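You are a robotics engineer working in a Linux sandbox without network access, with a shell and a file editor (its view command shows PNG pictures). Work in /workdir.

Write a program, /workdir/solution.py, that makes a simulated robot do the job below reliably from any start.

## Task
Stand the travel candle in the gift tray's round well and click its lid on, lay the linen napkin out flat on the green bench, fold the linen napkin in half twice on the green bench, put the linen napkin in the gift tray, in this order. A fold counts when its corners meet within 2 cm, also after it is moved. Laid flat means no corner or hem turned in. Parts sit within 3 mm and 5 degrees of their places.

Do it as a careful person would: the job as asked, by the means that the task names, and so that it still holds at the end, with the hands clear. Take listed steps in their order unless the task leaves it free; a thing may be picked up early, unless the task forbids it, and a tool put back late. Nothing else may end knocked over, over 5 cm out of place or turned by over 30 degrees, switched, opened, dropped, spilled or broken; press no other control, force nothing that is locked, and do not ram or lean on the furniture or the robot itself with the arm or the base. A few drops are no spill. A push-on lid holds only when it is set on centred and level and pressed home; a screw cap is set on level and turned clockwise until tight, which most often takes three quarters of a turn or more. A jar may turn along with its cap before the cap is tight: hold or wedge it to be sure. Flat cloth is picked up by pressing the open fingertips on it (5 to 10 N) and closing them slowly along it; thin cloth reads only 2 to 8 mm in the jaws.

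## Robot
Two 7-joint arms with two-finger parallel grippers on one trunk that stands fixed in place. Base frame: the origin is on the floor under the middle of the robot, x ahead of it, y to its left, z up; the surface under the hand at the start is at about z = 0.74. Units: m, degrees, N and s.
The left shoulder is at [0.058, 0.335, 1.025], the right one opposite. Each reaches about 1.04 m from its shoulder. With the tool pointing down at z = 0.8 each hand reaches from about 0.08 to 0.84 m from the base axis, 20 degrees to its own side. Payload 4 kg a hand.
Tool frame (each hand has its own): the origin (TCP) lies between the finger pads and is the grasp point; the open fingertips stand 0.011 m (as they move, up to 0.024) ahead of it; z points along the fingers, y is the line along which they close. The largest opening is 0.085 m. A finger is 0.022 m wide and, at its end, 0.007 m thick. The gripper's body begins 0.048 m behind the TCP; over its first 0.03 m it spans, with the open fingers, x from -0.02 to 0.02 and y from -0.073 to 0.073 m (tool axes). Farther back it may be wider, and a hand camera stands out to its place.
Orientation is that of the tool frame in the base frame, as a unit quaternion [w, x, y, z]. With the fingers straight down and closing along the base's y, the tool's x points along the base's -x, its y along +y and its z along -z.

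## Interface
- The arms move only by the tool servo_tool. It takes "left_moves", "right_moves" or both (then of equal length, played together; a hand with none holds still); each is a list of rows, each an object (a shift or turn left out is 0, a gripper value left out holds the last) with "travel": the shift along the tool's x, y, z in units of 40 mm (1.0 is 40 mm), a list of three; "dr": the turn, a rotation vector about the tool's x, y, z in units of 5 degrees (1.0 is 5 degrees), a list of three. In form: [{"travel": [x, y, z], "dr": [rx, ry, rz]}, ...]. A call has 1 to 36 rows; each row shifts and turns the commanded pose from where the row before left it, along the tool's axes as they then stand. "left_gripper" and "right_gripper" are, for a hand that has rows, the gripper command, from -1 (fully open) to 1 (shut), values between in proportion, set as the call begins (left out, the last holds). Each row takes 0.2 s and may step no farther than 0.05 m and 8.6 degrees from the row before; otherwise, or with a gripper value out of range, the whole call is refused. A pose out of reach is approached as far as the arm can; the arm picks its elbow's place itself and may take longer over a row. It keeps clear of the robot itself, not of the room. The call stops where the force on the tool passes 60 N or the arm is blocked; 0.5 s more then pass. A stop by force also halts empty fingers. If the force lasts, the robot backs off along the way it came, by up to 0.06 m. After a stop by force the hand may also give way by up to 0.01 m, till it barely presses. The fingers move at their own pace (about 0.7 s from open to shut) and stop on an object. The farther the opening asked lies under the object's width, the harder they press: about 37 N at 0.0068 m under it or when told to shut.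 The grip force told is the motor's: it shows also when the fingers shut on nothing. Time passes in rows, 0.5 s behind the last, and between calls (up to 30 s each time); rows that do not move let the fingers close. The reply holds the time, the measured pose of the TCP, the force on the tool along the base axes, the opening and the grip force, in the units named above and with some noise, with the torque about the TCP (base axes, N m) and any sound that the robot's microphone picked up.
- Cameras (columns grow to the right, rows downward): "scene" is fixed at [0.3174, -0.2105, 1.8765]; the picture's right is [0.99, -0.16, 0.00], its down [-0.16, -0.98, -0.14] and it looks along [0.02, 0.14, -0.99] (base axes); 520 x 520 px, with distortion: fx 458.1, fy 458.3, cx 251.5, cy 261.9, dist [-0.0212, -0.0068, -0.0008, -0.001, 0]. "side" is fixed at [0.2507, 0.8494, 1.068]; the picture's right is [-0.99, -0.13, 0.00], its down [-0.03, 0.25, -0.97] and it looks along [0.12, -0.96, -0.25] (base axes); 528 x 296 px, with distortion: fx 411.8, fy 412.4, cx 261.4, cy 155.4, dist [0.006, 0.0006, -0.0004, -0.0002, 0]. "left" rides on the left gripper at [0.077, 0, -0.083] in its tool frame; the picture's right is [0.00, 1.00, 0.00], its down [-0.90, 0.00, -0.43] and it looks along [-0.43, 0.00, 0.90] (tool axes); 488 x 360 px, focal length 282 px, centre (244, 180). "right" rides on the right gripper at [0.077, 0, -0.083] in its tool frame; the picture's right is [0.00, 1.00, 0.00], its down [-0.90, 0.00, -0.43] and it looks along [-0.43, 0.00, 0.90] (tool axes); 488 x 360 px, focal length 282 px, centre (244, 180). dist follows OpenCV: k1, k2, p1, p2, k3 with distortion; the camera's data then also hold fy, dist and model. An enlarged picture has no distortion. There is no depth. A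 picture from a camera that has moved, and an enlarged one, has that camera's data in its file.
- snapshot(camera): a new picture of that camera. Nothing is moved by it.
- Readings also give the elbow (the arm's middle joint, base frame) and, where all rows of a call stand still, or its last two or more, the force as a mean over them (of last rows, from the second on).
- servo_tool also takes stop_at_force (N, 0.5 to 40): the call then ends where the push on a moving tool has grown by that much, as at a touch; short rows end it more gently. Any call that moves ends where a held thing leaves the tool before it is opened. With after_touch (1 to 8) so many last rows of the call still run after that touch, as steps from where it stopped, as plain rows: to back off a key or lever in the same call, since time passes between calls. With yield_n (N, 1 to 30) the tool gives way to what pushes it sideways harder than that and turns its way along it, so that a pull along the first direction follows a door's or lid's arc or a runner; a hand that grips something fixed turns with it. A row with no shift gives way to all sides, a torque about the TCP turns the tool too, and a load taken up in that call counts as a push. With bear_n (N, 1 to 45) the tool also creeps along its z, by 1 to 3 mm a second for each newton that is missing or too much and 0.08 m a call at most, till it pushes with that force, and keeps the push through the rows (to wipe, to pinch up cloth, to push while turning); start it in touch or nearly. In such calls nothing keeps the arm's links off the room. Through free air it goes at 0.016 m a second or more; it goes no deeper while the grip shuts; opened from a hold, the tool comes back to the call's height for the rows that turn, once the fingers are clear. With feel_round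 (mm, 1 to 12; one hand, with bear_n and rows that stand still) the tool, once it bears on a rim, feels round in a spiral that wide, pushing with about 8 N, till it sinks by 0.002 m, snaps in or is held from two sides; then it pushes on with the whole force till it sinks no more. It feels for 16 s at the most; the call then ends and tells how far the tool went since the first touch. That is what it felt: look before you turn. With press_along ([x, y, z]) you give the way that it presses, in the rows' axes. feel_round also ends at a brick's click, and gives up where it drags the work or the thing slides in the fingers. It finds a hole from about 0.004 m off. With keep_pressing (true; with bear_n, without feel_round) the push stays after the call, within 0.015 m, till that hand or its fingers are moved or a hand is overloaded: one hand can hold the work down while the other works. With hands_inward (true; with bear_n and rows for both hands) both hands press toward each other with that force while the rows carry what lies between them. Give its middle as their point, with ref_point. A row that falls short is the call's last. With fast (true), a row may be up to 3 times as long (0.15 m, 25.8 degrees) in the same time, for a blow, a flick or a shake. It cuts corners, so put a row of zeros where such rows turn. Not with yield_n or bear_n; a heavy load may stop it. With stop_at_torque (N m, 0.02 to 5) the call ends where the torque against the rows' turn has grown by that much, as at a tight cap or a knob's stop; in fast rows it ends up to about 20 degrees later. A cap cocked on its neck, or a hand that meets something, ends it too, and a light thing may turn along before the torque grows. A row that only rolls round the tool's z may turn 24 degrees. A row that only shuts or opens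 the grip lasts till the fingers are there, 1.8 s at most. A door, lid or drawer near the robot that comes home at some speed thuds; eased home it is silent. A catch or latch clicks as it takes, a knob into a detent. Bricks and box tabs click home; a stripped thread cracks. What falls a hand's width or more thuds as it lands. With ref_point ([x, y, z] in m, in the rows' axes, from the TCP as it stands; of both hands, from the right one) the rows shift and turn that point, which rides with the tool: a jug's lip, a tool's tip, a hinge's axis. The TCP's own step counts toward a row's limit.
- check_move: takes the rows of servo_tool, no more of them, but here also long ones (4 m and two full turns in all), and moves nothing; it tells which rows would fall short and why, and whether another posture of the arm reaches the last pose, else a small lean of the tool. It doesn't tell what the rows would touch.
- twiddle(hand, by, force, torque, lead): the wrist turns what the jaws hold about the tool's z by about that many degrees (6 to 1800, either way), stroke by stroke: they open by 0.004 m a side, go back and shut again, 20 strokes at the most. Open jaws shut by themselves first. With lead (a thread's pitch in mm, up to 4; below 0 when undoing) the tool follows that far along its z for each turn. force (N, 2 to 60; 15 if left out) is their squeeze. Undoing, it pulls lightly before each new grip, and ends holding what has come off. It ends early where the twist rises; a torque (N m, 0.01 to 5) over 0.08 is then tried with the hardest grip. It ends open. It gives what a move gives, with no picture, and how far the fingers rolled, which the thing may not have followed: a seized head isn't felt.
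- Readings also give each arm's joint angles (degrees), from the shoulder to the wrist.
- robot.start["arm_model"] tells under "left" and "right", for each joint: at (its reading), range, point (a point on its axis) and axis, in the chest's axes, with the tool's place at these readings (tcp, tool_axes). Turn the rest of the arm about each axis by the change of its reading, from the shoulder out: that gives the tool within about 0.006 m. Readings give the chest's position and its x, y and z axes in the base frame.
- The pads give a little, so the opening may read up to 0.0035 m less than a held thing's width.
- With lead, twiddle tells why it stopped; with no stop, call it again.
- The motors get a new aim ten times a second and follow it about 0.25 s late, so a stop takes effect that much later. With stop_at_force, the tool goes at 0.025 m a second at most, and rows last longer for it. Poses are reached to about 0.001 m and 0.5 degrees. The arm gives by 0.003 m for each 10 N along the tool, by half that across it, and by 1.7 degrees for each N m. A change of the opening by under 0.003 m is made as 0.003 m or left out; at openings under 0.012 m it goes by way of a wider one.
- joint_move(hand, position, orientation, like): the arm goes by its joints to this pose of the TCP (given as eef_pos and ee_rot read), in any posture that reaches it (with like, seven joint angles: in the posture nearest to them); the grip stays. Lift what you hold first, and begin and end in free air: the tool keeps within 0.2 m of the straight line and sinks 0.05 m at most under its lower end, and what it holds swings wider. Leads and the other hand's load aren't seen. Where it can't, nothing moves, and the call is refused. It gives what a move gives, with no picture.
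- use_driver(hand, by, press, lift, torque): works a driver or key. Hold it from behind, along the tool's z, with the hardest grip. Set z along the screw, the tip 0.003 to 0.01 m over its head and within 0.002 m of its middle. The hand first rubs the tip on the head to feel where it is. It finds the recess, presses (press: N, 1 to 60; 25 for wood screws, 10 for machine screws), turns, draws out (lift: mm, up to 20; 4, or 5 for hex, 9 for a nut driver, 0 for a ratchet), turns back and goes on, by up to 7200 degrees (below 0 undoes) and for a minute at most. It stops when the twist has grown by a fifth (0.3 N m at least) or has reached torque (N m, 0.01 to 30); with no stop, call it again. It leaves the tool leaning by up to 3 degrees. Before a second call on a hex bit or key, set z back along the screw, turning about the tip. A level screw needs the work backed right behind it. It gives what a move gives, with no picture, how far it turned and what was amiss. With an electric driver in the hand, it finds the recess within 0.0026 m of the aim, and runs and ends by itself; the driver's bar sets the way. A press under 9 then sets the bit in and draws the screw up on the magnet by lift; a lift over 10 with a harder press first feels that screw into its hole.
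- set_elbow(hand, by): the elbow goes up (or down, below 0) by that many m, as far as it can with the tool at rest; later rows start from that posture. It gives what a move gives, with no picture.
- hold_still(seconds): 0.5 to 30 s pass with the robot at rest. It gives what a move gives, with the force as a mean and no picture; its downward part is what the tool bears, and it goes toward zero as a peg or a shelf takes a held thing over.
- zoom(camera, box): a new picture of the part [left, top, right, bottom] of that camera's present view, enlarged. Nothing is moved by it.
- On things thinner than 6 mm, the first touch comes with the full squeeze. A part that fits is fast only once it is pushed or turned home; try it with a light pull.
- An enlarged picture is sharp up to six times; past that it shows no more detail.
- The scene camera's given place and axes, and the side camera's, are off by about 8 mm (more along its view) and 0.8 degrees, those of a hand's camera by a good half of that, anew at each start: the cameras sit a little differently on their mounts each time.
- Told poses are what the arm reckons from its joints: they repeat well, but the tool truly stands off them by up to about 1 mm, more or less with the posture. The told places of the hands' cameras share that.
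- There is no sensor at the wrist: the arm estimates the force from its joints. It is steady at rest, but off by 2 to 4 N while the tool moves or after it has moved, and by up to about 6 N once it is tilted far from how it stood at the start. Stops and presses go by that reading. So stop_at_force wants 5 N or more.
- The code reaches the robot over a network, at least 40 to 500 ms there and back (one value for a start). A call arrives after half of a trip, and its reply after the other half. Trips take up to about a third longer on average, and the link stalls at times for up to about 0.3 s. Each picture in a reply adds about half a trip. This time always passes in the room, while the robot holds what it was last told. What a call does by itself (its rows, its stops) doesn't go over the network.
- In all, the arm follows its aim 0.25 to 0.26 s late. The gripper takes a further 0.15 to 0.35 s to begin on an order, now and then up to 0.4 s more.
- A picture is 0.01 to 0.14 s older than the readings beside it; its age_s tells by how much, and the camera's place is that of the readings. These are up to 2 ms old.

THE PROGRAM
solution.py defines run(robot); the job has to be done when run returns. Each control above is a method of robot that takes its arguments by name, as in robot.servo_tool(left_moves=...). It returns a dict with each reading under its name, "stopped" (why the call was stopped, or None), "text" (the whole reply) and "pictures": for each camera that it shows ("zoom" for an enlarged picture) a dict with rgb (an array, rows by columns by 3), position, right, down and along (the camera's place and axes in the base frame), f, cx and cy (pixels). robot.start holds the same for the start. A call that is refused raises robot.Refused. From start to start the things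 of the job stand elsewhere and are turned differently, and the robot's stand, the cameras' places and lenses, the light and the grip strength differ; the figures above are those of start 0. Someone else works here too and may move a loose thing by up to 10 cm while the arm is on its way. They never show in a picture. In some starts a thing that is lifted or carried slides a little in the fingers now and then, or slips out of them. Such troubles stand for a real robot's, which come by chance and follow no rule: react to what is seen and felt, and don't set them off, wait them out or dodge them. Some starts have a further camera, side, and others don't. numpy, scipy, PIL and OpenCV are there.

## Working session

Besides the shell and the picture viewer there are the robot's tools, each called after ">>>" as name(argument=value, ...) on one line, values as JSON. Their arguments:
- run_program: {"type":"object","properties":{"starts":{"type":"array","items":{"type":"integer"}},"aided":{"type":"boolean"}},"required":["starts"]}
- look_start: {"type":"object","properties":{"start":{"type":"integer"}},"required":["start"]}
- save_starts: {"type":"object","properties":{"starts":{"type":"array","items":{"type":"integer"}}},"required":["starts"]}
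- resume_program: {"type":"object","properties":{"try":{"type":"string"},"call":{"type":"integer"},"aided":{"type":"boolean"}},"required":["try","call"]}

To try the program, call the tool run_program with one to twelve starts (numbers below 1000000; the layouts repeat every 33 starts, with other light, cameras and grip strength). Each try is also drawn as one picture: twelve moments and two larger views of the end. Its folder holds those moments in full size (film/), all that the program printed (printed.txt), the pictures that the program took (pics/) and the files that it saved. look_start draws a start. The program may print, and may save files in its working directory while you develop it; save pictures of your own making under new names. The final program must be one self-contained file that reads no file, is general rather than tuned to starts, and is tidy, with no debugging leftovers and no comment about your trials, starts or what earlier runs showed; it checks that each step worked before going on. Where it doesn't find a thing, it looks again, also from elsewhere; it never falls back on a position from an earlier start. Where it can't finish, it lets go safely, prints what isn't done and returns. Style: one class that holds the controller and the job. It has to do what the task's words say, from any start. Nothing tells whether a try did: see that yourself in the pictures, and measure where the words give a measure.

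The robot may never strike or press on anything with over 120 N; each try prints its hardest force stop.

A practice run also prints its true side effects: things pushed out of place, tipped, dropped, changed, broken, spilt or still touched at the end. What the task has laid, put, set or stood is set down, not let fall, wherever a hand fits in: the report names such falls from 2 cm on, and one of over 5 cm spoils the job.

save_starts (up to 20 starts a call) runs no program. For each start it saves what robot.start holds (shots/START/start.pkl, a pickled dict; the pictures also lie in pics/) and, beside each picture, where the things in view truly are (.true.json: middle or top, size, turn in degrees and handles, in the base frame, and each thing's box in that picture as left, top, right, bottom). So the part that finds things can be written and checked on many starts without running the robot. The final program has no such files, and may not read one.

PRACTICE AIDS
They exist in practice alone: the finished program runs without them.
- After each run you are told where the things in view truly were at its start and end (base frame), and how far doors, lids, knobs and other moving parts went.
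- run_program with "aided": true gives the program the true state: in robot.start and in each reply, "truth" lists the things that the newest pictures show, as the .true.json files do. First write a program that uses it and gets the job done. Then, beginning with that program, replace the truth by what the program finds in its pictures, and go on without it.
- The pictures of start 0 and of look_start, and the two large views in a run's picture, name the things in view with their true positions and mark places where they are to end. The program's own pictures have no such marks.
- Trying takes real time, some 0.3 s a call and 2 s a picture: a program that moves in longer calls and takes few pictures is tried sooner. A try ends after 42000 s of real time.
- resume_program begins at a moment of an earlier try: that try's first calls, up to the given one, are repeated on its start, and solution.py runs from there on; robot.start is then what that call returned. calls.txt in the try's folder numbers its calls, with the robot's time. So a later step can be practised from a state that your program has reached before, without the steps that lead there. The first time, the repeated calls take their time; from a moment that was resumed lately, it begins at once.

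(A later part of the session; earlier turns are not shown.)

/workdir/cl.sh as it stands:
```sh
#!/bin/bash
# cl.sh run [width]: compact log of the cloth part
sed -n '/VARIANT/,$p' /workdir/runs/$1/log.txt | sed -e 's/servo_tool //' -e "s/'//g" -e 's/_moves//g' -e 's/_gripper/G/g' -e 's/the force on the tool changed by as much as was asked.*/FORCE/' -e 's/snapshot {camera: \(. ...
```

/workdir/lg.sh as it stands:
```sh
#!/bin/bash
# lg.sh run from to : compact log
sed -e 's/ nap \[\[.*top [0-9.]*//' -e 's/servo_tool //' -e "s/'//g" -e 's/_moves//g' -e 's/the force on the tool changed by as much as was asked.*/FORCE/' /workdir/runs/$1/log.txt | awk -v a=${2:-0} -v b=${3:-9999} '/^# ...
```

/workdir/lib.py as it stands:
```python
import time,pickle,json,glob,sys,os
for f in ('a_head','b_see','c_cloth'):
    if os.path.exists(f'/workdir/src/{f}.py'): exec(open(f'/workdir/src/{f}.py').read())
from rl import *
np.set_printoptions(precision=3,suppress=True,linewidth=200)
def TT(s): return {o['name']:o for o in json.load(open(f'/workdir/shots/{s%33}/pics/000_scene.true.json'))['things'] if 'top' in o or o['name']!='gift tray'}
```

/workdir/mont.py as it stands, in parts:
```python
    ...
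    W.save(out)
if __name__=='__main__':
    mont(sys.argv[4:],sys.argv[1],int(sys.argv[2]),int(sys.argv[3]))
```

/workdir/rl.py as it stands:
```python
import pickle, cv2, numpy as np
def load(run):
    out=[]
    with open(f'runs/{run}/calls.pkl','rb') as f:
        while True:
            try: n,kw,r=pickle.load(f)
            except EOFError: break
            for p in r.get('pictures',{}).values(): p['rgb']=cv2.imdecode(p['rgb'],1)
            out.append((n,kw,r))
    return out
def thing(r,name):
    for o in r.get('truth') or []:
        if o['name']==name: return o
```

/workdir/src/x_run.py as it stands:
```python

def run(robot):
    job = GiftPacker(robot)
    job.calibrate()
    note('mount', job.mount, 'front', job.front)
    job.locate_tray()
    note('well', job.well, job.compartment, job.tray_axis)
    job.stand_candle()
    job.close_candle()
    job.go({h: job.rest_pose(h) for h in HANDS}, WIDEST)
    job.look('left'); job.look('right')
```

View /workdir/v/m.png

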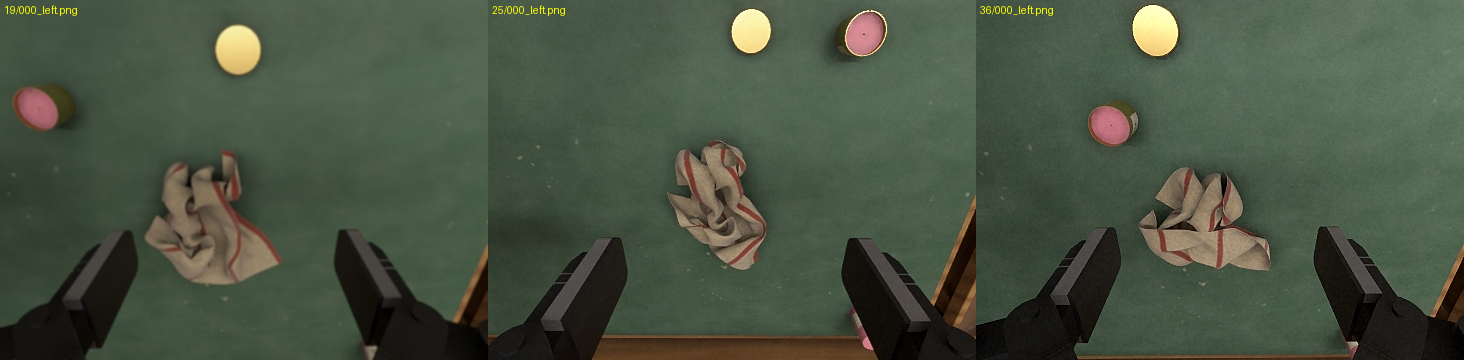

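```bash
cd /workdir; cat > mv.py <<'E'
from rl import *
import sys
def sheet(items,cols=4,w=488,out='/workdir/v/m.png'):
    ims=[]
    for tag,im in items:
        im=np.ascontiguousarray(im); im=cv2.resize(im,(w,round(im.shape[0]*w/im.shape[1])),interpolation=cv2.INTER_AREA if w<im.shape[1] else cv2.INTER_CUBIC)
        cv2.putText(im,tag,(4,14),cv2.FONT_HERSHEY_SIMPLEX,.45,(255,255,0),1,cv2.LINE_AA); ims.append(im)
    rows=[ims[i:i+cols] for i in range(0,len(ims),cols)]
    W=np.zeros((sum(max(i.shape[0] for i in r) for r in rows),w*cols,3),np.uint8); y=0
    for r in rows:
        for k,im in enumerate(r): W[y:y+im.shape[0],k*w:(k+1)*w]=im
        y+=max(i.shape[0] for i in r)
    cv2.imwrite(out,W[...,::-1])
def mark(run,word):
    out=[];n=0
    for l in open(f'/workdir/runs/{run}/log.txt'):
        if l.startswith('#'): n=int(l.split()[0][1:])
        elif l.strip().startswith(word): out.append(n)
    return out
def pic(C,k): return list(C[k][2]['pictures'].values())[0]
if __name__=='__main__':   # mv.py cols width run:k,k ...
    items=[]
    for a in sys.argv[3:]:
        run,ks=a.split(':'); C=load(run)
        if '-' in ks: a,b=map(int,ks.split('-')); ks=[k for k in range(a,min(b+1,len(C))) if C[k][2].get('pictures')]
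        else: ks=map(int,ks.split(','))
        items+=[(f'{run} {k}',pic(C,k)['rgb']) for k in ks]
    sheet(items,int(sys.argv[1]),int(sys.argv[2]))
E
python - <<'E'
from mv import *
I=[]
for s in (34,38,39,49,55,56):
    run=f'007_start{s}'; C=load(run); n=mark(run,'second')[0]
    I+=[(f'{s} {k}',pic(C,k)['rgb']) for k in (n-2,n-1)]
sheet(I,4)
E
for s in 34 39 49 52 56 59; do echo == $s; ./cl.sh 007_start$s 170 | grep -v "snap [lr]\|joint_move\|fast: True}" | sed -n '4,$p'; done
```

```text
== 34
    corner 3 [0.864,0.356,0.741] closing [-0.0062,0.7925]
#108 {L: 4,fast: True,LG: 0.294} real 10 t=159.3 | l [0.8446,0.3431,0.7742] F[-0.9,1.3,-0.2] w0.0297 g0.1
#109 {L: 1} real 6 t=160.2 | l [0.8439,0.3416,0.766] F[-0.2,1.6,3.2] w0.0297 g0.0
#110 {L: 1,LG: 1.0} real 22 t=162.2 | l [0.8441,0.3409,0.7669] F[-0.1,0.7,3.7] w0.0016 g29.3
#111 {L: 17} real 53 t=166.4 | l [0.4087,-0.0485,1.213] F[-1.5,1.9,0.4] w0.0016 g28.8
#112 snap s 3 nap [[0.387,0.009,0.909],[0.386,-0.161,0.755],[0.379,0.037,0.886],[0.411,-0.047,1.185]] open 0.16 top 1.194
#114 {L: 16} real 37 t=170.9 | l [0.7647,0.245,0.7956] F[1.1,2.1,1.3] w0.0016 g28.7
#115 {R: 6,fast: True,RG: -1.0} real 25 t=173.6 | r [0.4889,0.065,1.0596] F[-1.0,2.7,-1.1] w0.0853 g0.0
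#118 snap s 4 nap [[0.611,0.116,0.741],[0.456,0.027,0.741],[0.569,0.145,0.741],[0.766,0.247,0.768]] open 0.44 top 0.776
    second 2 [0.569,0.145,0.741] [0.5991,-0.8007]
#119 {R: 5,fast: True,RG: 0.294} real 19 t=176.1 | r [0.5834,0.13,0.7735] F[-0.4,1.6,1.7] w0.03 g0.1
#120 {R: 1} real 11 t=177.0 | r [0.5809,0.1288,0.766] F[-0.6,2.6,7.9] w0.03 g0.8
#121 {R: 1,RG: 1.0} real 60 t=182.6 | r [0.5809,0.1284,0.7658] F[0.5,1.2,6.1] w0.0 g1.9
    EMPTY
== 39
    corner 3 [0.693,0.272,0.741] closing [-0.8163,-0.5776]
#95 {L: 9,fast: True,LG: 0.294} real 18 t=145.5 | l [0.6763,0.2605,0.772] F[0.3,0.6,-0.6] w0.03 g0.1
#96 {L: 1} real 11 t=146.5 | l [0.6774,0.2605,0.7647] F[0.6,0.2,2.1] w0.03 g0.1
#97 {L: 1,LG: 1.0} real 14 t=148.0 | l [0.6778,0.26,0.7653] F[-0.6,-0.1,4.3] w0.002 g40.8
#98 {L: 16} real 50 t=152.6 | l [0.3007,-0.0506,1.2103] F[-0.7,0.6,-0.7] w0.0015 g40.6
#99 snap s 2 nap [[0.2,-0.062,0.902],[0.318,-0.062,0.754],[0.353,-0.083,0.9],[0.303,-0.057,1.176]] open 0.12 top 1.193
#101 {L: 16} real 49 t=157.8 | l [0.6527,0.2445,0.7964] F[-0.9,0.5,-1.3] w0.0015 g40.7
#102 {R: 6,fast: True,RG: -1.0} real 22 t=160.4 | r [0.3779,0.065,1.058] F[1.3,-0.1,0.2] w0.0848 g0.1
#105 snap s 4 nap [[0.402,0.091,0.742],[0.362,0.052,0.741],[0.518,0.094,0.741],[0.654,0.238,0.762]] open 0.48 top 0.779
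    second 2 [0.518,0.094,0.741] [-0.5128,0.8585]
#106 {R: 5,fast: True,RG: 0.294} real 47 t=166.5 | r [0.4595,0.096,0.9323] F[-0.7,1.4,-1.0] w0.03 g0.0 || R hand out of reach,approached as far as the arm can: row 3 (row
#107 {R: 1} real 8 t=167.4 | r [0.4597,0.0958,0.9323] F[-0.8,1.4,-0.9] w0.03 g0.0
#108 {R: 2} real 8 t=168.4 | r [0.4619,0.0961,0.9311] F[-1.4,1.1,-0.7] w0.03 g0.1 || R hand out of reach,approached as far as the arm can: row 1 (row 1: the arm would mee
#109 {R: 4,RG: 0.294} real 8 t=169.3 | r [0.4617,0.0963,0.9291] F[-0.7,0.9,-0.6] w0.03 g0.0 || R hand out of reach,approached as far as the arm can: row 1 (row 1: the arm
    Traceback (most recent call last):
    if not job.pinch({R: (C[b][:2] + 0.02 * inward,job.cloth_yaw(R,inward))},bear=bear):
           ~~~~~~~~~^^^^^^^^^^^^^^^^^^^^^^^^^^^^^^^^^^^^^^^^^^^^^^^^^^^^^^^^^^^^^^^^^^^^^^^^^^^^^^^^^^
RuntimeError: the R hand does not get to [0.51 0.11 0.77]

== 49
    corner 3 [0.794,0.272,0.741] closing [0.0783,0.7231]
#114 {L: 4,fast: True,LG: 0.294} real 7 t=184.9 | l [0.7829,0.2565,0.7795] F[0.8,0.5,1.5] w0.0299 g0.1
#115 {L: 3} real 8 t=186.3 | l [0.7809,0.2569,0.903] F[0.1,-0.5,-1.8] w0.0297 g0.1
#117 {L: 3,LG: 0.294} real 4 t=190.6 | l [0.7793,0.2571,0.7733] F[-0.3,2.8,-0.8] w0.0297 g0.0
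#118 {L: 1} real 6 t=191.6 | l [0.7807,0.2572,0.7661] F[1.2,0.2,4.2] w0.0299 g0.5
#119 {L: 1,LG: 1.0} real 56 t=197.5 | l [0.7808,0.2559,0.7663] F[-1.4,2.1,4.7] w0.0024 g4.2
#120 {L: 16} real 51 t=202.3 | l [0.3674,-0.049,1.2118] F[-0.4,1.7,-1.1] w0.0024 g3.7
#121 snap s 5 nap [[0.309,-0.053,0.891],[0.352,-0.029,0.769],[0.332,-0.098,0.913],[0.371,-0.045,1.184]] open 0.13 top 1.2
#123 {L: 16} real 48 t=208.0 | l [0.7181,0.2444,0.7963] F[-0.6,1.2,-0.7] w0.0024 g3.7
#124 {R: 6,fast: True,RG: -1.0} real 25 t=210.8 | r [0.4435,0.065,1.0608] F[-2.1,-2.6,-0.5] w0.0851 g0.0
#127 snap s 5 nap [[0.476,0.096,0.753],[0.422,0.028,0.741],[0.568,0.035,0.77],[0.721,0.249,0.768]] open 0.32 top 0.785
    second 2 [0.568,0.035,0.77] [-0.4786,0.8781]
#128 {R: 5,fast: True,RG: 0.294} real 22 t=214.7 | r [0.5577,0.0553,0.7711] F[0.5,-2.5,0.2] w0.0297 g0.1
#129 {R: 1} real 10 t=215.8 | r [0.5585,0.0536,0.7655] F[-0.5,-0.5,4.4] w0.0299 g1.1
#130 {R: 1,RG: 1.0} real 68 t=221.7 | r [0.5595,0.0525,0.766] F[-1.9,-2.1,6.2] w0.0029 g5.4
#131 {L: 18,R: 18} real 51 t=226.8 | l [0.3561,0.119,1.1018] F[1.1,-2.7,-0.6] w0.0024 g3.6 | r [0.3571,-0.1213,1.1001] F[-3.0,0.9,-1.8] w0.0015 g32.8
#132 {L: 26,R: 26,stop_at_force: 5} real 29 t=229.8 | l [0.3559,0.135,1.1036] F[1.2,-4.4,-1.5] w0.0015 g32.7 | r [0.3561,-0.1358,1.1033] F[-1.6,1.9,-0.2] w0.0015 g32.9 ||
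    half 0.1354
#133 snap s 6 nap [[0.351,-0.076,1.009],[0.308,-0.072,0.871],[0.397,0.065,0.834],[0.352,0.127,1.064]] open 0.12 top 1.099
#135 {L: 15,R: 15} real 43 t=234.7 | l [0.7455,0.1305,0.7757] F[-1.9,-3.7,4.3] w0.0015 g32.9 | r [0.7443,-0.1377,0.7696] F[-2.3,1.8,1.4] w0.0015 g32.9
#136 {L: 1,R: 1,LG: 0.059,RG: 0.059} real 33 t=237.9 | l [0.7458,0.1292,0.7767] F[0.4,1.9,-0.7] w0.0396 g0.2 | r [0.744,-0.1399,0.7689] F[-2.2,-2.2,-0.4] w0.0396 g0.0
#137 {L: 1,R: 1} real 10 t=239.1 | l [0.7548,0.134,0.7984] F[0.8,1.2,-0.6] w0.0396 g0.2 | r [0.7541,-0.1403,0.7993] F[0.4,-2.1,-1.9] w0.0396 g0.0
#138 {L: 5,R: 5,fast: True,LG: -1.0,RG: -1.0} real 6 t=241.1 | l [0.5952,0.1314,1.0309] F[1.0,-0.1,-2.0] w0.0847 g0.1 | r [0.5952,-0.1298,1.0289] F[-1.3,-3.0,-3.2] w0.084
#141 snap s 2 nap [[0.686,-0.082,0.741],[0.54,-0.097,0.742],[0.547,0.106,0.741],[0.795,0.004,0.764]] open 0.56 top 0.774
    sides [0.1407,0.1468,0.2031,0.2691] 0.56
#142 {L: 4,R: 4,fast: True,LG: 0.294,RG: 0.294} real 7 t=244.6 | l [0.5541,0.0881,0.7713] F[1.1,0.6,-0.8] w0.0304 g0.1 | r [0.5585,-0.0846,0.7724] F[-3.3,-2.7,0.5] w0.030
#143 {L: 1,R: 1} real 5 t=245.7 | l [0.556,0.0878,0.7649] F[0.2,0.9,6.2] w0.0308 g0.3 | r [0.5604,-0.0849,0.7647] F[0.4,-2.3,4.0] w0.0304 g0.5
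#144 {L: 1,R: 1,LG: 1.0,RG: 1.0} real 65 t=251.5 | l [0.5559,0.0874,0.7654] F[0.4,1.4,4.7] w0.0 g26.7 | r [0.561,-0.0849,0.7655] F[-1.1,-2.3,5.6] w0.0009 g1.1
== 52
    corner 3 [0.746,0.278,0.741] closing [-0.5925,-0.8056]
#91 {L: 4,fast: True,LG: 0.294} real 5 t=119.3 | l [0.737,0.2606,0.7761] F[0.9,0.2,3.5] w0.0305 g0.0
#92 {L: 3} real 5 t=120.5 | l [0.7352,0.2615,0.9049] F[0.2,0.6,0.4] w0.0305 g0.0
#94 {L: 3,LG: 0.294} real 4 t=124.5 | l [0.734,0.2624,0.7719] F[-1.0,0.5,2.3] w0.0305 g0.2
#95 {L: 2,bear_n: 7} real 4 t=125.4 | l [0.7344,0.2617,0.7693] F[-0.2,1.0,1.7] w0.0305 g0.0
#96 {L: 2,bear_n: 7,LG: 1.0} real 10 t=127.0 | l [0.7346,0.2617,0.7657] F[0.4,0.7,1.6] w0.0 g26.0
    EMPTY
== 56
    corner 3 [0.762,0.414,0.741] closing [-0.804,-0.5946]
#91 {L: 9,fast: True,LG: 0.294} real 12 t=158.0 | l [0.7483,0.4003,0.7773] F[-1.0,-0.9,1.3] w0.0299 g0.2
#92 {L: 3} real 16 t=160.3 | l [0.7466,0.4029,0.9032] F[0.1,1.6,0.2] w0.0299 g0.0
#94 {L: 3,LG: 0.294} real 12 t=164.4 | l [0.7468,0.4018,0.7736] F[-1.3,1.7,-0.3] w0.0295 g0.0
#95 {L: 1} real 10 t=165.4 | l [0.7468,0.4022,0.7654] F[-0.8,-0.9,3.6] w0.0299 g0.1
#96 {L: 1,LG: 1.0} real 70 t=171.4 | l [0.7467,0.4032,0.7659] F[-2.0,-0.4,5.7] w0.0025 g6.2
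#97 {L: 18} real 56 t=176.6 | l [0.2994,-0.0501,1.2099] F[0.8,0.4,-0.3] w0.0022 g5.0
#98 snap s 5 nap [[0.259,-0.036,0.87],[0.348,-0.044,0.756],[0.358,0.006,0.911],[0.315,-0.049,1.173]] open 0.12 top 1.196
#100 {L: 16} real 52 t=182.7 | l [0.6513,0.2448,0.7957] F[-0.5,0.5,-0.3] w0.0022 g5.4
#101 {R: 6,fast: True,RG: -1.0} real 22 t=184.8 | r [0.3764,0.0659,1.0598] F[-1.0,3.6,-0.5] w0.0853 g0.0
#104 snap s 7 nap [[0.417,0.064,0.742],[0.371,0.013,0.741],[0.523,0.126,0.741],[0.666,0.242,0.762]] open 0.54 top 0.783
    second 0 [0.417,0.064,0.742] [0.6659,-0.746]
#105 {R: 9,fast: True,RG: 0.294} real 31 t=189.4 | r [0.4308,0.051,0.7711] F[-0.2,2.6,1.2] w0.0299 g0.0
#106 {R: 36} real 27 t=192.2 | r [0.4303,0.0521,0.7709] F[0.7,1.5,0.9] w0.0299 g0.1 || R hand out of reach,approached as far as the arm can: row 6 (row 6: joint 7 at its 
#107 {R: 8} real 12 t=193.3 | r [0.4304,0.0516,0.7709] F[0.8,1.4,0.8] w0.0299 g0.0 || R hand out of reach,approached as far as the arm can: row 1 (row 1: joint 7 at its e
#108 {R: 1,RG: 1.0} real 14 t=194.8 | r [0.4304,0.0517,0.7709] F[0.9,1.3,0.9] w0.0 g20.4
    EMPTY
== 59
    corner 3 [0.675,0.57,0.741] closing [-0.8309,-0.5564]
#103 {L: 9,fast: True,LG: 0.294} real 10 t=145.4 | l [0.6597,0.5583,0.7738] F[0.7,0.0,1.2] w0.03 g0.1
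#104 {L: 2,bear_n: 7} real 9 t=146.4 | l [0.6577,0.5576,0.7654] F[1.1,-0.4,0.3] w0.03 g0.1
#105 {L: 2,bear_n: 7,LG: 1.0} real 63 t=152.2 | l [0.6582,0.5578,0.7654] F[-0.7,-1.3,7.0] w0.0028 g8.2
#106 {L: 17} real 57 t=156.9 | l [0.3024,0.0896,1.2097] F[-0.6,-0.4,-1.0] w0.0024 g7.2
#107 snap s 2 nap [[0.321,0.041,0.892],[0.247,0.093,0.782],[0.209,0.017,0.967],[0.316,0.093,1.175]] open 0.13 top 1.203
#109 {L: 16} real 50 t=161.7 | l [0.6523,0.3838,0.7975] F[-0.9,0.7,-0.4] w0.0024 g7.8
#110 {R: 8,fast: True,RG: -1.0} real 28 t=164.1 | r [0.3786,0.1894,1.0582] F[-1.4,0.5,1.4] w0.0848 g0.1 || R hand out of reach,approached as far as the arm can: row 8 (ro
#111 {R: 1} real 9 t=164.9 | r [0.3792,0.1882,1.0576] F[-1.7,0.4,1.2] w0.0848 g0.0
#112 {R: 1} real 9 t=165.7 | r [0.3792,0.1882,1.0578] F[-1.7,0.3,1.2] w0.0848 g0.3 || R hand out of reach,approached as far as the arm can: row 1 (row 1: the arm would me
#113 {R: 1,RG: -1.0} real 10 t=166.5 | r [0.3792,0.1882,1.0577] F[-1.6,0.3,1.2] w0.0848 g0.1 || R hand out of reach,approached as far as the arm can: row 1 (row 1: the ar
    Traceback (most recent call last):
RuntimeError: the R hand does not get to [0.38 0.2  1.06]
```

View /workdir/v/m.png

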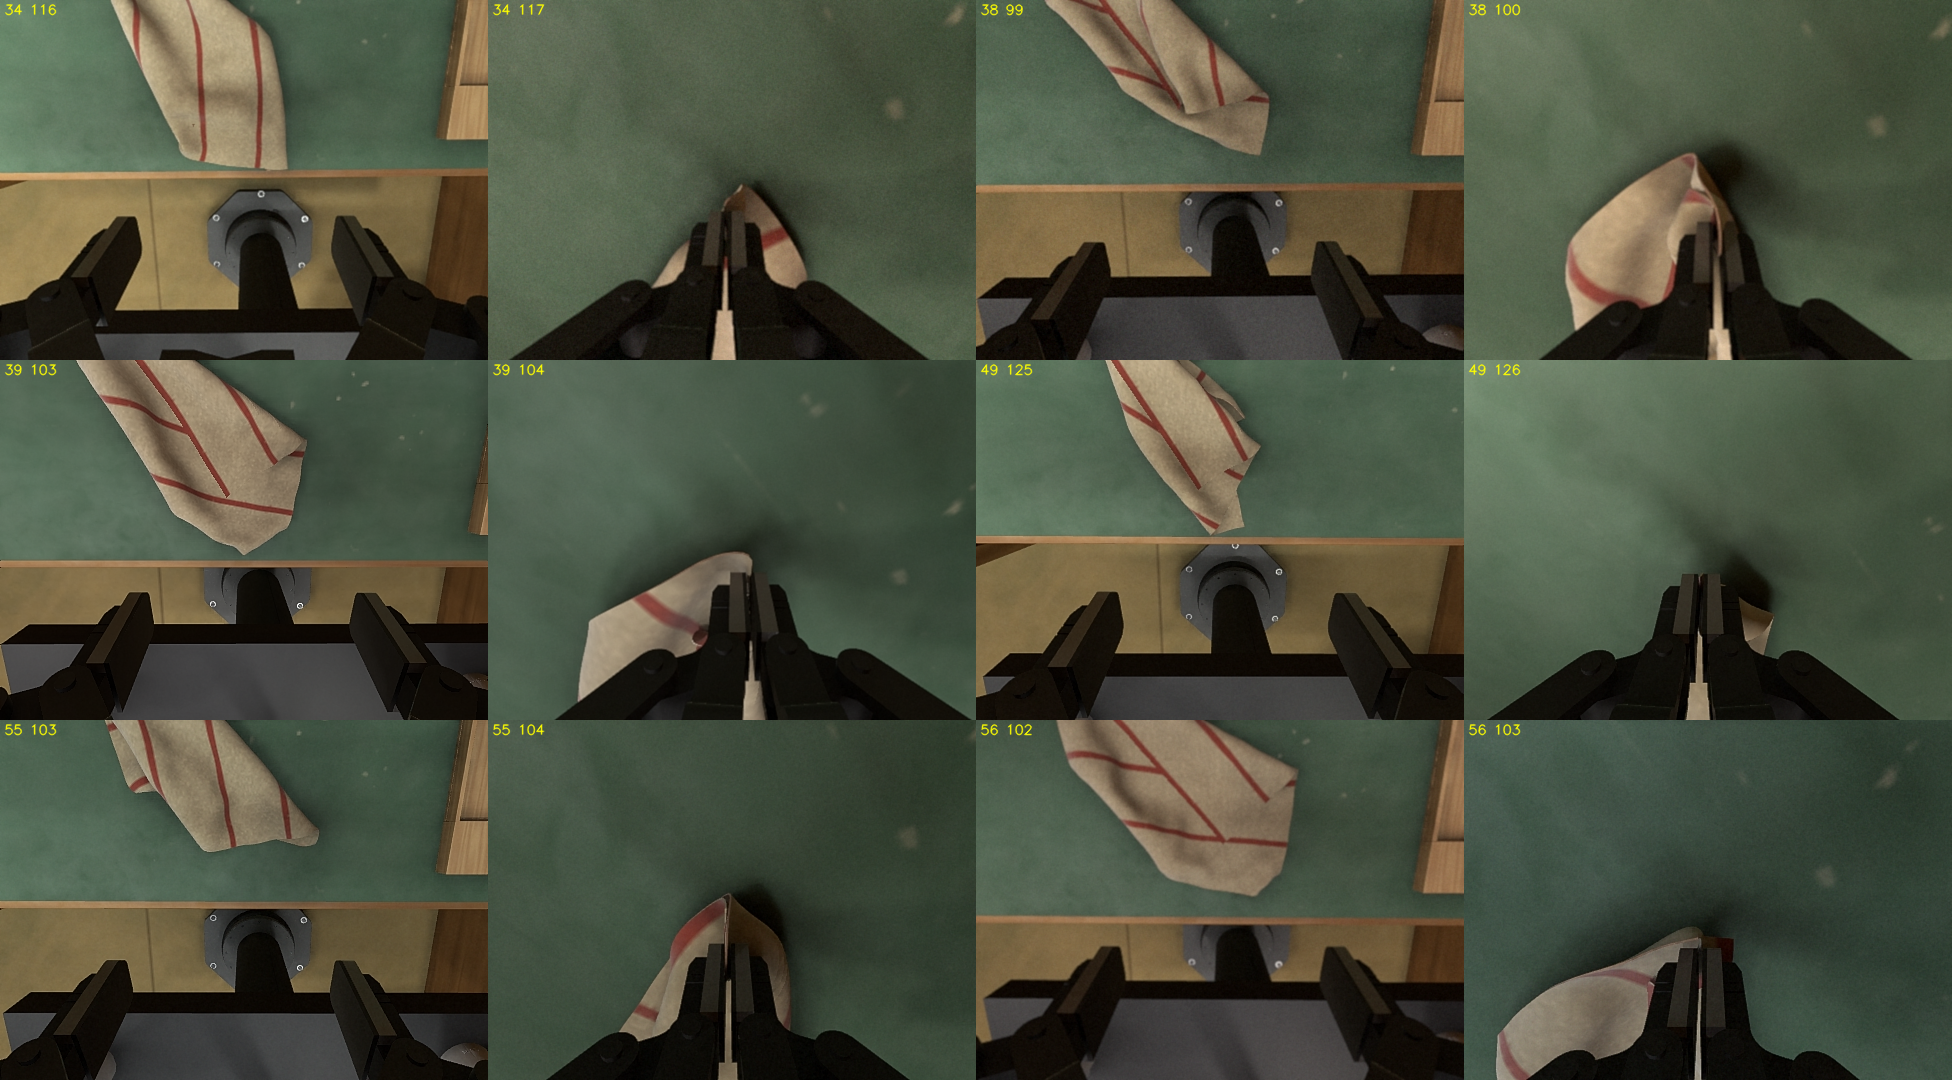

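```bash
cd /workdir; python - <<'E'
from lib import *
for s,ks in ((39,(89,95,98,101,102,106)),(38,(85,91,97,102)),(59,(109,110)),(55,(106,109,113,116,120)),(49,(132,142))):
    C=load(f'007_start{s}')
    for k in ks:
        r=C[k][2]
        if 'time_s' in r: print(s,k,'L',np.round(r['left_eef_pos'],2),np.round(r['left_elbow'],2),np.round(r['left_joint angles']).astype(int),'R',np.round(r['right_eef_pos'],2),np.round(r['right_elbow'],2),np.round(r['right_joint angles']).astype(int))
E
grep -h "slid\| at \[" runs/007_*/log.txt | cut -c1-150 | head -0; for s in 34 38 39 46 47 49 52 55 56 59 61 35; do echo $s $(grep "slid\| at \[" runs/007_start$s/log.txt | sed -e 's/ *slid \([-0-9.e]*\) aim.* at \[\([^,]*\), \([^,]*\), \([^,]*\),.*/s\1:\4/' -e 's/ *\(candle\|lid\) at.*/|/' | head -24); done; ./lg.sh 007_start46 62 86 170
```

```text
39 89 L [0.53 0.2  0.99] [0.2  0.31 1.42] [  9  20 -12  95  10  55 -25] R [ 0.4 -0.3  1. ] [ 0.12 -0.36  1.44] [-20  10 -29 106   5  65 -30]
39 95 L [0.68 0.26 0.77] [0.4  0.18 1.21] [  25   63   44   66  -42   66 -106] R [ 0.4 -0.3  1. ] [ 0.12 -0.36  1.44] [-20  10 -29 106   5  65 -30]
39 98 L [ 0.3  -0.05  1.21] [0.11 0.17 1.41] [ 75  23  34  50 -13 110 -98] R [ 0.4 -0.3  1. ] [ 0.12 -0.36  1.44] [-20  10 -29 106   5  65 -30]
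39 101 L [0.65 0.24 0.8 ] [0.38 0.2  1.26] [ 22  55  30  71 -28  61 -40] R [ 0.4 -0.3  1. ] [ 0.12 -0.36  1.44] [-20  10 -29 106   5  65 -30]
39 102 L [0.65 0.24 0.8 ] [0.38 0.2  1.26] [ 22  55  30  71 -28  61 -40] R [0.38 0.06 1.06] [ 0.22 -0.23  1.4 ] [ 34  27 -38  76  28  78 -73]
39 106 L [0.65 0.24 0.8 ] [0.38 0.2  1.26] [ 22  55  30  71 -28  61 -40] R [0.46 0.1  0.93] [ 0.44 -0.2   1.14] [  20   74 -102   68   84  107  -70]
38 85 L [0.64 0.3  0.99] [0.27 0.32 1.39] [ 5 31  3 77 -1 61 -2] R [ 0.4 -0.3  1. ] [ 0.12 -0.36  1.44] [-20  10 -28 106   5  66 -30]
38 91 L [0.75 0.41 0.77] [0.45 0.39 1.18] [-8 69 -2 39  2 72 30] R [ 0.4 -0.3  1. ] [ 0.12 -0.36  1.44] [-20  10 -28 106   5  66 -30]
38 97 L [0.67 0.25 0.79] [0.4  0.27 1.26] [ 10  56   6  65  -6  60 -54] R [ 0.4 -0.3  1. ] [ 0.12 -0.36  1.44] [-20  10 -28 106   5  66 -30]
38 102 L [0.67 0.25 0.79] [0.4  0.27 1.26] [ 10  56   6  65  -6  60 -54] R [0.59 0.14 0.77] [ 0.31 -0.01  1.14] [  54   74   48   37  -47   79 -161]
59 109 L [0.65 0.38 0.8 ] [0.4  0.3  1.27] [  7  54  24  72 -23  58 -30] R [ 0.4 -0.3  1. ] [ 0.12 -0.36  1.44] [-20  10 -29 106   5  66 -30]
59 110 L [0.65 0.38 0.8 ] [0.4  0.3  1.27] [  7  54  24  72 -23  58 -30] R [0.38 0.19 1.06] [ 0.24 -0.12  1.34] [ 51  42 -33  49  33  90 -76]
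55 106 L [0.67 0.25 0.79] [0.4  0.27 1.26] [ 12  56   8  65  -8  60 -53] R [0.51 0.12 0.77] [0.23 0.02 1.18] [  66   67   53   62  -50   72 -145]
55 109 L [0.31 0.12 1.1 ] [0.07 0.32 1.44] [  49    2   10   94    0   84 -130] R [ 0.31 -0.12  1.1 ] [ 0.07 -0.31  1.44] [ 103    1   66   96   -1   84 -127]
55 113 L [0.7  0.17 0.77] [0.42 0.2  1.21] [ 20  64  16  52 -16  66 -96] R [ 0.7  -0.17  0.77] [ 0.4  -0.14  1.18] [ 30  68  46  53 -44  73 -83]
55 116 L [0.55 0.13 1.03] [0.25 0.22 1.38] [  32   32   19   67  -10   83 -105] R [ 0.55 -0.13  1.03] [ 0.24 -0.14  1.35] [ 50  38  55  68 -30  88 -90]
55 120 L [0.46 0.17 0.86] [0.23 0.19 1.38] [  40   31   26  106  -18   47 -136] R [0.44 0.07 0.84] [ 0.22 -0.08  1.32] [ 59  45  22  82 -19  57 -78]
49 132 L [0.36 0.14 1.1 ] [0.08 0.28 1.44] [  76    6   49   91   -5   84 -117] R [ 0.36 -0.14  1.1 ] [ 0.1  -0.32  1.44] [  17    6  -18   90    1   84 -124]
49 142 L [0.55 0.09 0.77] [0.31 0.1  1.27] [ 44  53  32  84 -33  53 -80] R [ 0.56 -0.08  0.77] [ 0.36 -0.21  1.29] [  22   51   -7   82    7   48 -133]
34 s0.0034:-0.0034 s0.0:-0.0002 | s0.0036:-0.0036 s0.0008:0.0097 s0.0008:0.0013 |
38 s0.0006:-0.0001 s0.0014:-0.0006 | s0.001:0.0009 |
39 s0.0016:0.0004 | s0.0024:-0.0 s0.0024:0.0099 s0.0024:0.0095 s0.0024:0.001 |
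46 s0.0008:0.0001 | s-0.0002:-0.0001 s0.0002:-0.0002 s-0.0028:-0.0002 s0.0004:0.0003 s-0.0002:0.0002 s-0.0014:-0.0002 s-0.0006:-0.0004
47 s0.0032:-0.0031 s0.001:-0.0 | s0.001:0.0098 s0.001:0.0049 |
49 s0.0014:0.0001 s0.002:0.0002 s0.0016:0.0001 | s0.0006:0.001 |
52 s0.0026:0.0004 | s0.0014:0.0013 |
55 s0.0006:0.0005 s0.0018:0.0002 | s0.001:0.0094 s0.001:0.0096 s0.001:0.0012 |
56 s0.001:-0.0 | s-0.0008:0.0001 s0.0:0.0011 |
59 s0.0076:-0.003 | s0.0008:0.0002 s0.0006:0.001 |
61 s0.0014:-0.0001 s0.0008:0.0001 | s0.0004:-0.0001 s0.0004:0.0011 |
35 s0.0012:-0.0 | s0.0004:-0.0007 s-0.0006:0.0 s0.0002:-0.0002 s-0.013:0.0129 s-0.0006:0.0001 s0.0:0.0001 s-0.0118:0.0108 s-0.0004:0.0002
#62 {right: 5, fast: True} real 6 t=79.1 | r [0.4443, -0.4181, 1.1016] F[1.0, -1.1, 1.1] w0.0853 g0.0
#63 snapshot {camera: right} real 1 dle [0.337, -0.437, 0.768] tilt 0 lid [0.351, 0.001, 0.746] tilt 0
#64 {left: 5, right: 5, fast: True, left_gripper: -1.0, right_gripper: -1.0} real 6 t=81.7 | l [0.3074, 0.2487, 1.1] F[1.1, -0.4, -0.3] w0.0853 g0.0 | r [0.3104, -0.2013,
#65 snapshot {camera: left} real 1 dle [0.337, -0.437, 0.768] tilt 0 lid [0.351, 0.001, 0.746] tilt 0
#66 {left: 4, fast: True} real 5 t=84.0 | l [0.3007, 0.4998, 1.0501] F[0.1, -0.2, -1.3] w0.0853 g0.1
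#67 {right: 5, fast: True, right_gripper: -0.788} real 5 t=86.4 | r [0.3486, 0.0002, 0.8604] F[0.6, -1.2, 0.2] w0.0765 g0.0
#68 {right: 1, fast: True} real 2 t=87.1 | r [0.3968, -0.0164, 0.8444] F[0.4, 0.2, -0.1] w0.0765 g0.1
#69 snapshot {camera: right} real 1 dle [0.337, -0.437, 0.768] tilt 0 lid [0.351, 0.001, 0.746] tilt 0
#70 {right: 2} real 2 t=88.2 | r [0.3506, -0.0005, 0.7875] F[1.8, -1.0, 0.6] w0.0765 g0.1
#71 {right: 6, stop_at_force: 12} real 4 t=90.0 | r [0.3502, -0.0007, 0.7611] F[1.2, -1.4, 0.5] w0.0765 g0.1
#72 snapshot {camera: right} real 1 dle [0.337, -0.437, 0.768] tilt 0 lid [0.351, 0.001, 0.746] tilt 0
#73 {right: 1, right_gripper: -0.082} real 6 t=92.1 | r [0.3502, -0.0007, 0.7612] F[1.2, -1.6, 0.6] w0.0541 g23.4
#74 {right: 17} real 17 t=96.7 | r [0.3674, -0.4455, 0.8278] F[-0.8, -0.5, 0.2] w0.053 g22.4 || right hand out of reach, approached as far as the arm can: row 16 (row 16:
#75 {right: 14} real 14 t=100.1 | r [0.4652, 0.0002, 0.795] F[0.8, -0.5, -0.3] w0.053 g22.0
#76 snapshot {camera: right} real 1 dle [0.337, -0.437, 0.768] tilt 0 lid [0.465, 0.001, 0.78] tilt 1
#77 {right: 2} real 4 t=101.3 | r [0.4661, 0.0006, 0.7675] F[0.2, -0.4, 0.0] w0.053 g22.2
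#78 {right: 8, stop_at_force: 6} real 6 t=103.2 | r [0.4653, 0.0004, 0.761] F[-0.3, -0.9, 1.2] w0.053 g22.7 || stopped in row 7 (right hand): FORCE
    slid 0.0002 aim [0.0, -0.0, 0.0, 0.0, 0.0, 0.0] at [-0.0001, 0.0004, -0.0002, 0.0, 0.0571, 0.0994]
#79 {right: 1, right_gripper: -0.788} real 4 t=104.4 | r [0.4653, 0.0003, 0.761] F[0.3, -0.9, 0.4] w0.0768 g0.0
#80 {right: 3} real 3 t=105.6 | r [0.4651, 0.0009, 0.8605] F[1.5, -0.4, -1.5] w0.0768 g0.0
#81 {left: 5, right: 5, fast: True, left_gripper: -1.0, right_gripper: -1.0} real 6 t=107.9 | l [0.3067, 0.252, 1.0995] F[0.2, 1.0, -0.8] w0.0853 g0.2 | r [0.3085, -0.199
#82 snapshot {camera: left} real 1 dle [0.337, -0.437, 0.768] tilt 0 lid [0.465, 0.0, 0.746] tilt 0
#83 snapshot {camera: right} real 1 dle [0.337, -0.437, 0.768] tilt 0 lid [0.465, 0.0, 0.746] tilt 0
#84 {right: 5, fast: True} real 5 t=109.9 | r [0.4476, -0.4197, 1.101] F[1.1, 0.5, -0.7] w0.0853 g0.1
#85 snapshot {camera: right} real 1 dle [0.337, -0.437, 0.768] tilt 0 lid [0.465, 0.0, 0.746] tilt 0
#86 {left: 5, right: 5, fast: True, left_gripper: -1.0, right_gripper: -1.0} real 7 t=112.5 | l [0.3083, 0.2486, 1.0995] F[-0.3, 0.3, 0.3] w0.0853 g0.1 | r [0.3068, -0.20
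```

```bash
cd /workdir && ls && ls src && cat build.sh && cat src/a_head.py
```

```text
build.sh
cal005.pkl
cl.sh
lg.sh
lib.py
mont.py
mv.py
old
pics
rl.py
runs
shots
solution.py
src
start0
t1.py
t2.py
v
a_head.py
b_see.py
d_job.py
dev.py
e_job.py
x_cloth1.py
x_run.py
#!/bin/bash
# build.sh [extra...] : development build
cd /workdir; cat src/a_head.py src/b_see.py $(ls src/c_cloth.py 2>/dev/null) src/d_job.py $(ls src/e_job.py 2>/dev/null) ${1:-src/x_run.py} src/dev.py > solution.py; python -c "import ast;ast.parse(open('solution.py').read())"
"""Packs the gift tray: candle into its well, lid clicked on, napkin spread, folded twice and laid in.

Everything is found with the two hand cameras. A pose is the 6-vector (x, y, z, yaw, lean x, lean y):
at yaw 0 the fingers point down and close along the base's y, with the camera on the robot's side.
"""
import itertools
import math

import cv2
import numpy as np
from scipy.optimize import least_squares
from scipy.spatial.transform import Rotation

HANDS = ('left', 'right')
SIDE = {'left': 1, 'right': -1}
SHOULDER = {'left': np.array([0.058, 0.335, 1.025]), 'right': np.array([0.058, -0.335, 1.025])}
WRIST_REACH, WRIST_TO_TCP = 0.71, 0.309
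FINGERS_DOWN = np.diag([-1.0, 1.0, -1.0])
WIDEST = 0.085

BENCH = 0.74
FREE_AIR = 0.86
CELL = 0.002
TRAY_SIZE = np.array([0.294, 0.222])
TRAY_TOP, TRAY_FLOOR = 0.764, 0.745
WELL_OFFSET, COMPARTMENT_OFFSET = 0.111, -0.033
# Round things. radius, far_drop, contrast: the edge that the camera follows; bias: how much too far away
# shading makes it look. width, height: the size. tips: how high over its foot the fingertips take it.
# seat: what it goes on or into. floor, rim, over: the height of its foot when it is seated, when it is
# caught on the seat's rim, and when it is carried over the seat.
ROUND = {
    'candle': {'radius': 0.023, 'far_drop': 0.005, 'contrast': 0.4, 'bias': 0.0008, 'width': 0.049, 'height': 0.040,
               'tips': 0.0225, 'seat': 'well', 'floor': 0.748, 'rim': TRAY_TOP, 'over': 0.78},
    'lid': {'radius': 0.0257, 'far_drop': 0.0, 'contrast': 0.4, 'bias': -0.0004, 'width': 0.054, 'height': 0.012,
            'tips': 0.0015, 'seat': 'candle', 'floor': 0.778, 'rim': 0.788, 'over': 0.805},
    'well': {'radius': 0.026, 'far_drop': 0.0, 'contrast': 0.25, 'bias': -0.001},
}


# ---------------------------------------------------------------------------------- geometry

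def length(v):
    return float(np.linalg.norm(v))


def unit(v):
    return np.asarray(v, float) / max(length(v), 1e-9)


def heading(v):
    return math.degrees(math.atan2(v[1], v[0]))


def toward(angle):
    return np.array([math.cos(math.radians(angle)), math.sin(math.radians(angle))])


def pose(xy, z, yaw, lean=(0.0, 0.0)):
    return np.array([xy[0], xy[1], z, yaw, lean[0], lean[1]], float)


def shifted(p, xy=(0.0, 0.0), z=0.0):
    return p + pose(xy, z, 0)


def axes(p):
    """The tool's axes at a pose, as columns."""
    lean = Rotation.from_rotvec([p[5], -p[4], 0.0], degrees=True)
    return (lean * Rotation.from_euler('z', p[3], degrees=True)).as_matrix() @ FINGERS_DOWN


def reaching(hand, xy, z, yaw):
    """The pose at this place, leaning outward no more than the arm needs to get there."""
    out = np.asarray(xy[:2]) - SHOULDER[hand][:2]
    for lean in range(0, 46):
        wrist = [length(out), z - SHOULDER[hand][2]] - WRIST_TO_TCP * toward(lean - 90)
        if length(wrist) < WRIST_REACH:
            break
    return pose(xy, z, yaw, lean * unit(out))


def elbow_up(hand, p):
    """Joint angles near those of the elbow-up posture at a pose."""
    azimuth = SIDE[hand] * heading(p[:2] - SHOULDER[hand][:2])
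    return [-azimuth - 10, 25, -15, 95, 8, 65, (azimuth - SIDE[hand] * p[3]) % 360 - 180]


def tip_ahead(width):
    """How far the fingertips stand ahead of the TCP at an opening."""
    return float(np.interp(width, [0.0, 0.03, 0.05, 0.06, WIDEST], [0.0245, 0.0235, 0.0205, 0.0185, 0.011]))


def grid(low, high, cell, z):
    x, y = np.meshgrid(np.arange(low[0], high[0], cell), np.arange(low[1], high[1], cell), indexing='ij')
    return np.stack([x, y, np.full_like(x, z)], -1)


def grid_around(middle, span, cell, z):
    return grid(np.asarray(middle[:2]) - span, np.asarray(middle[:2]) + span + cell / 2, cell, z)
```

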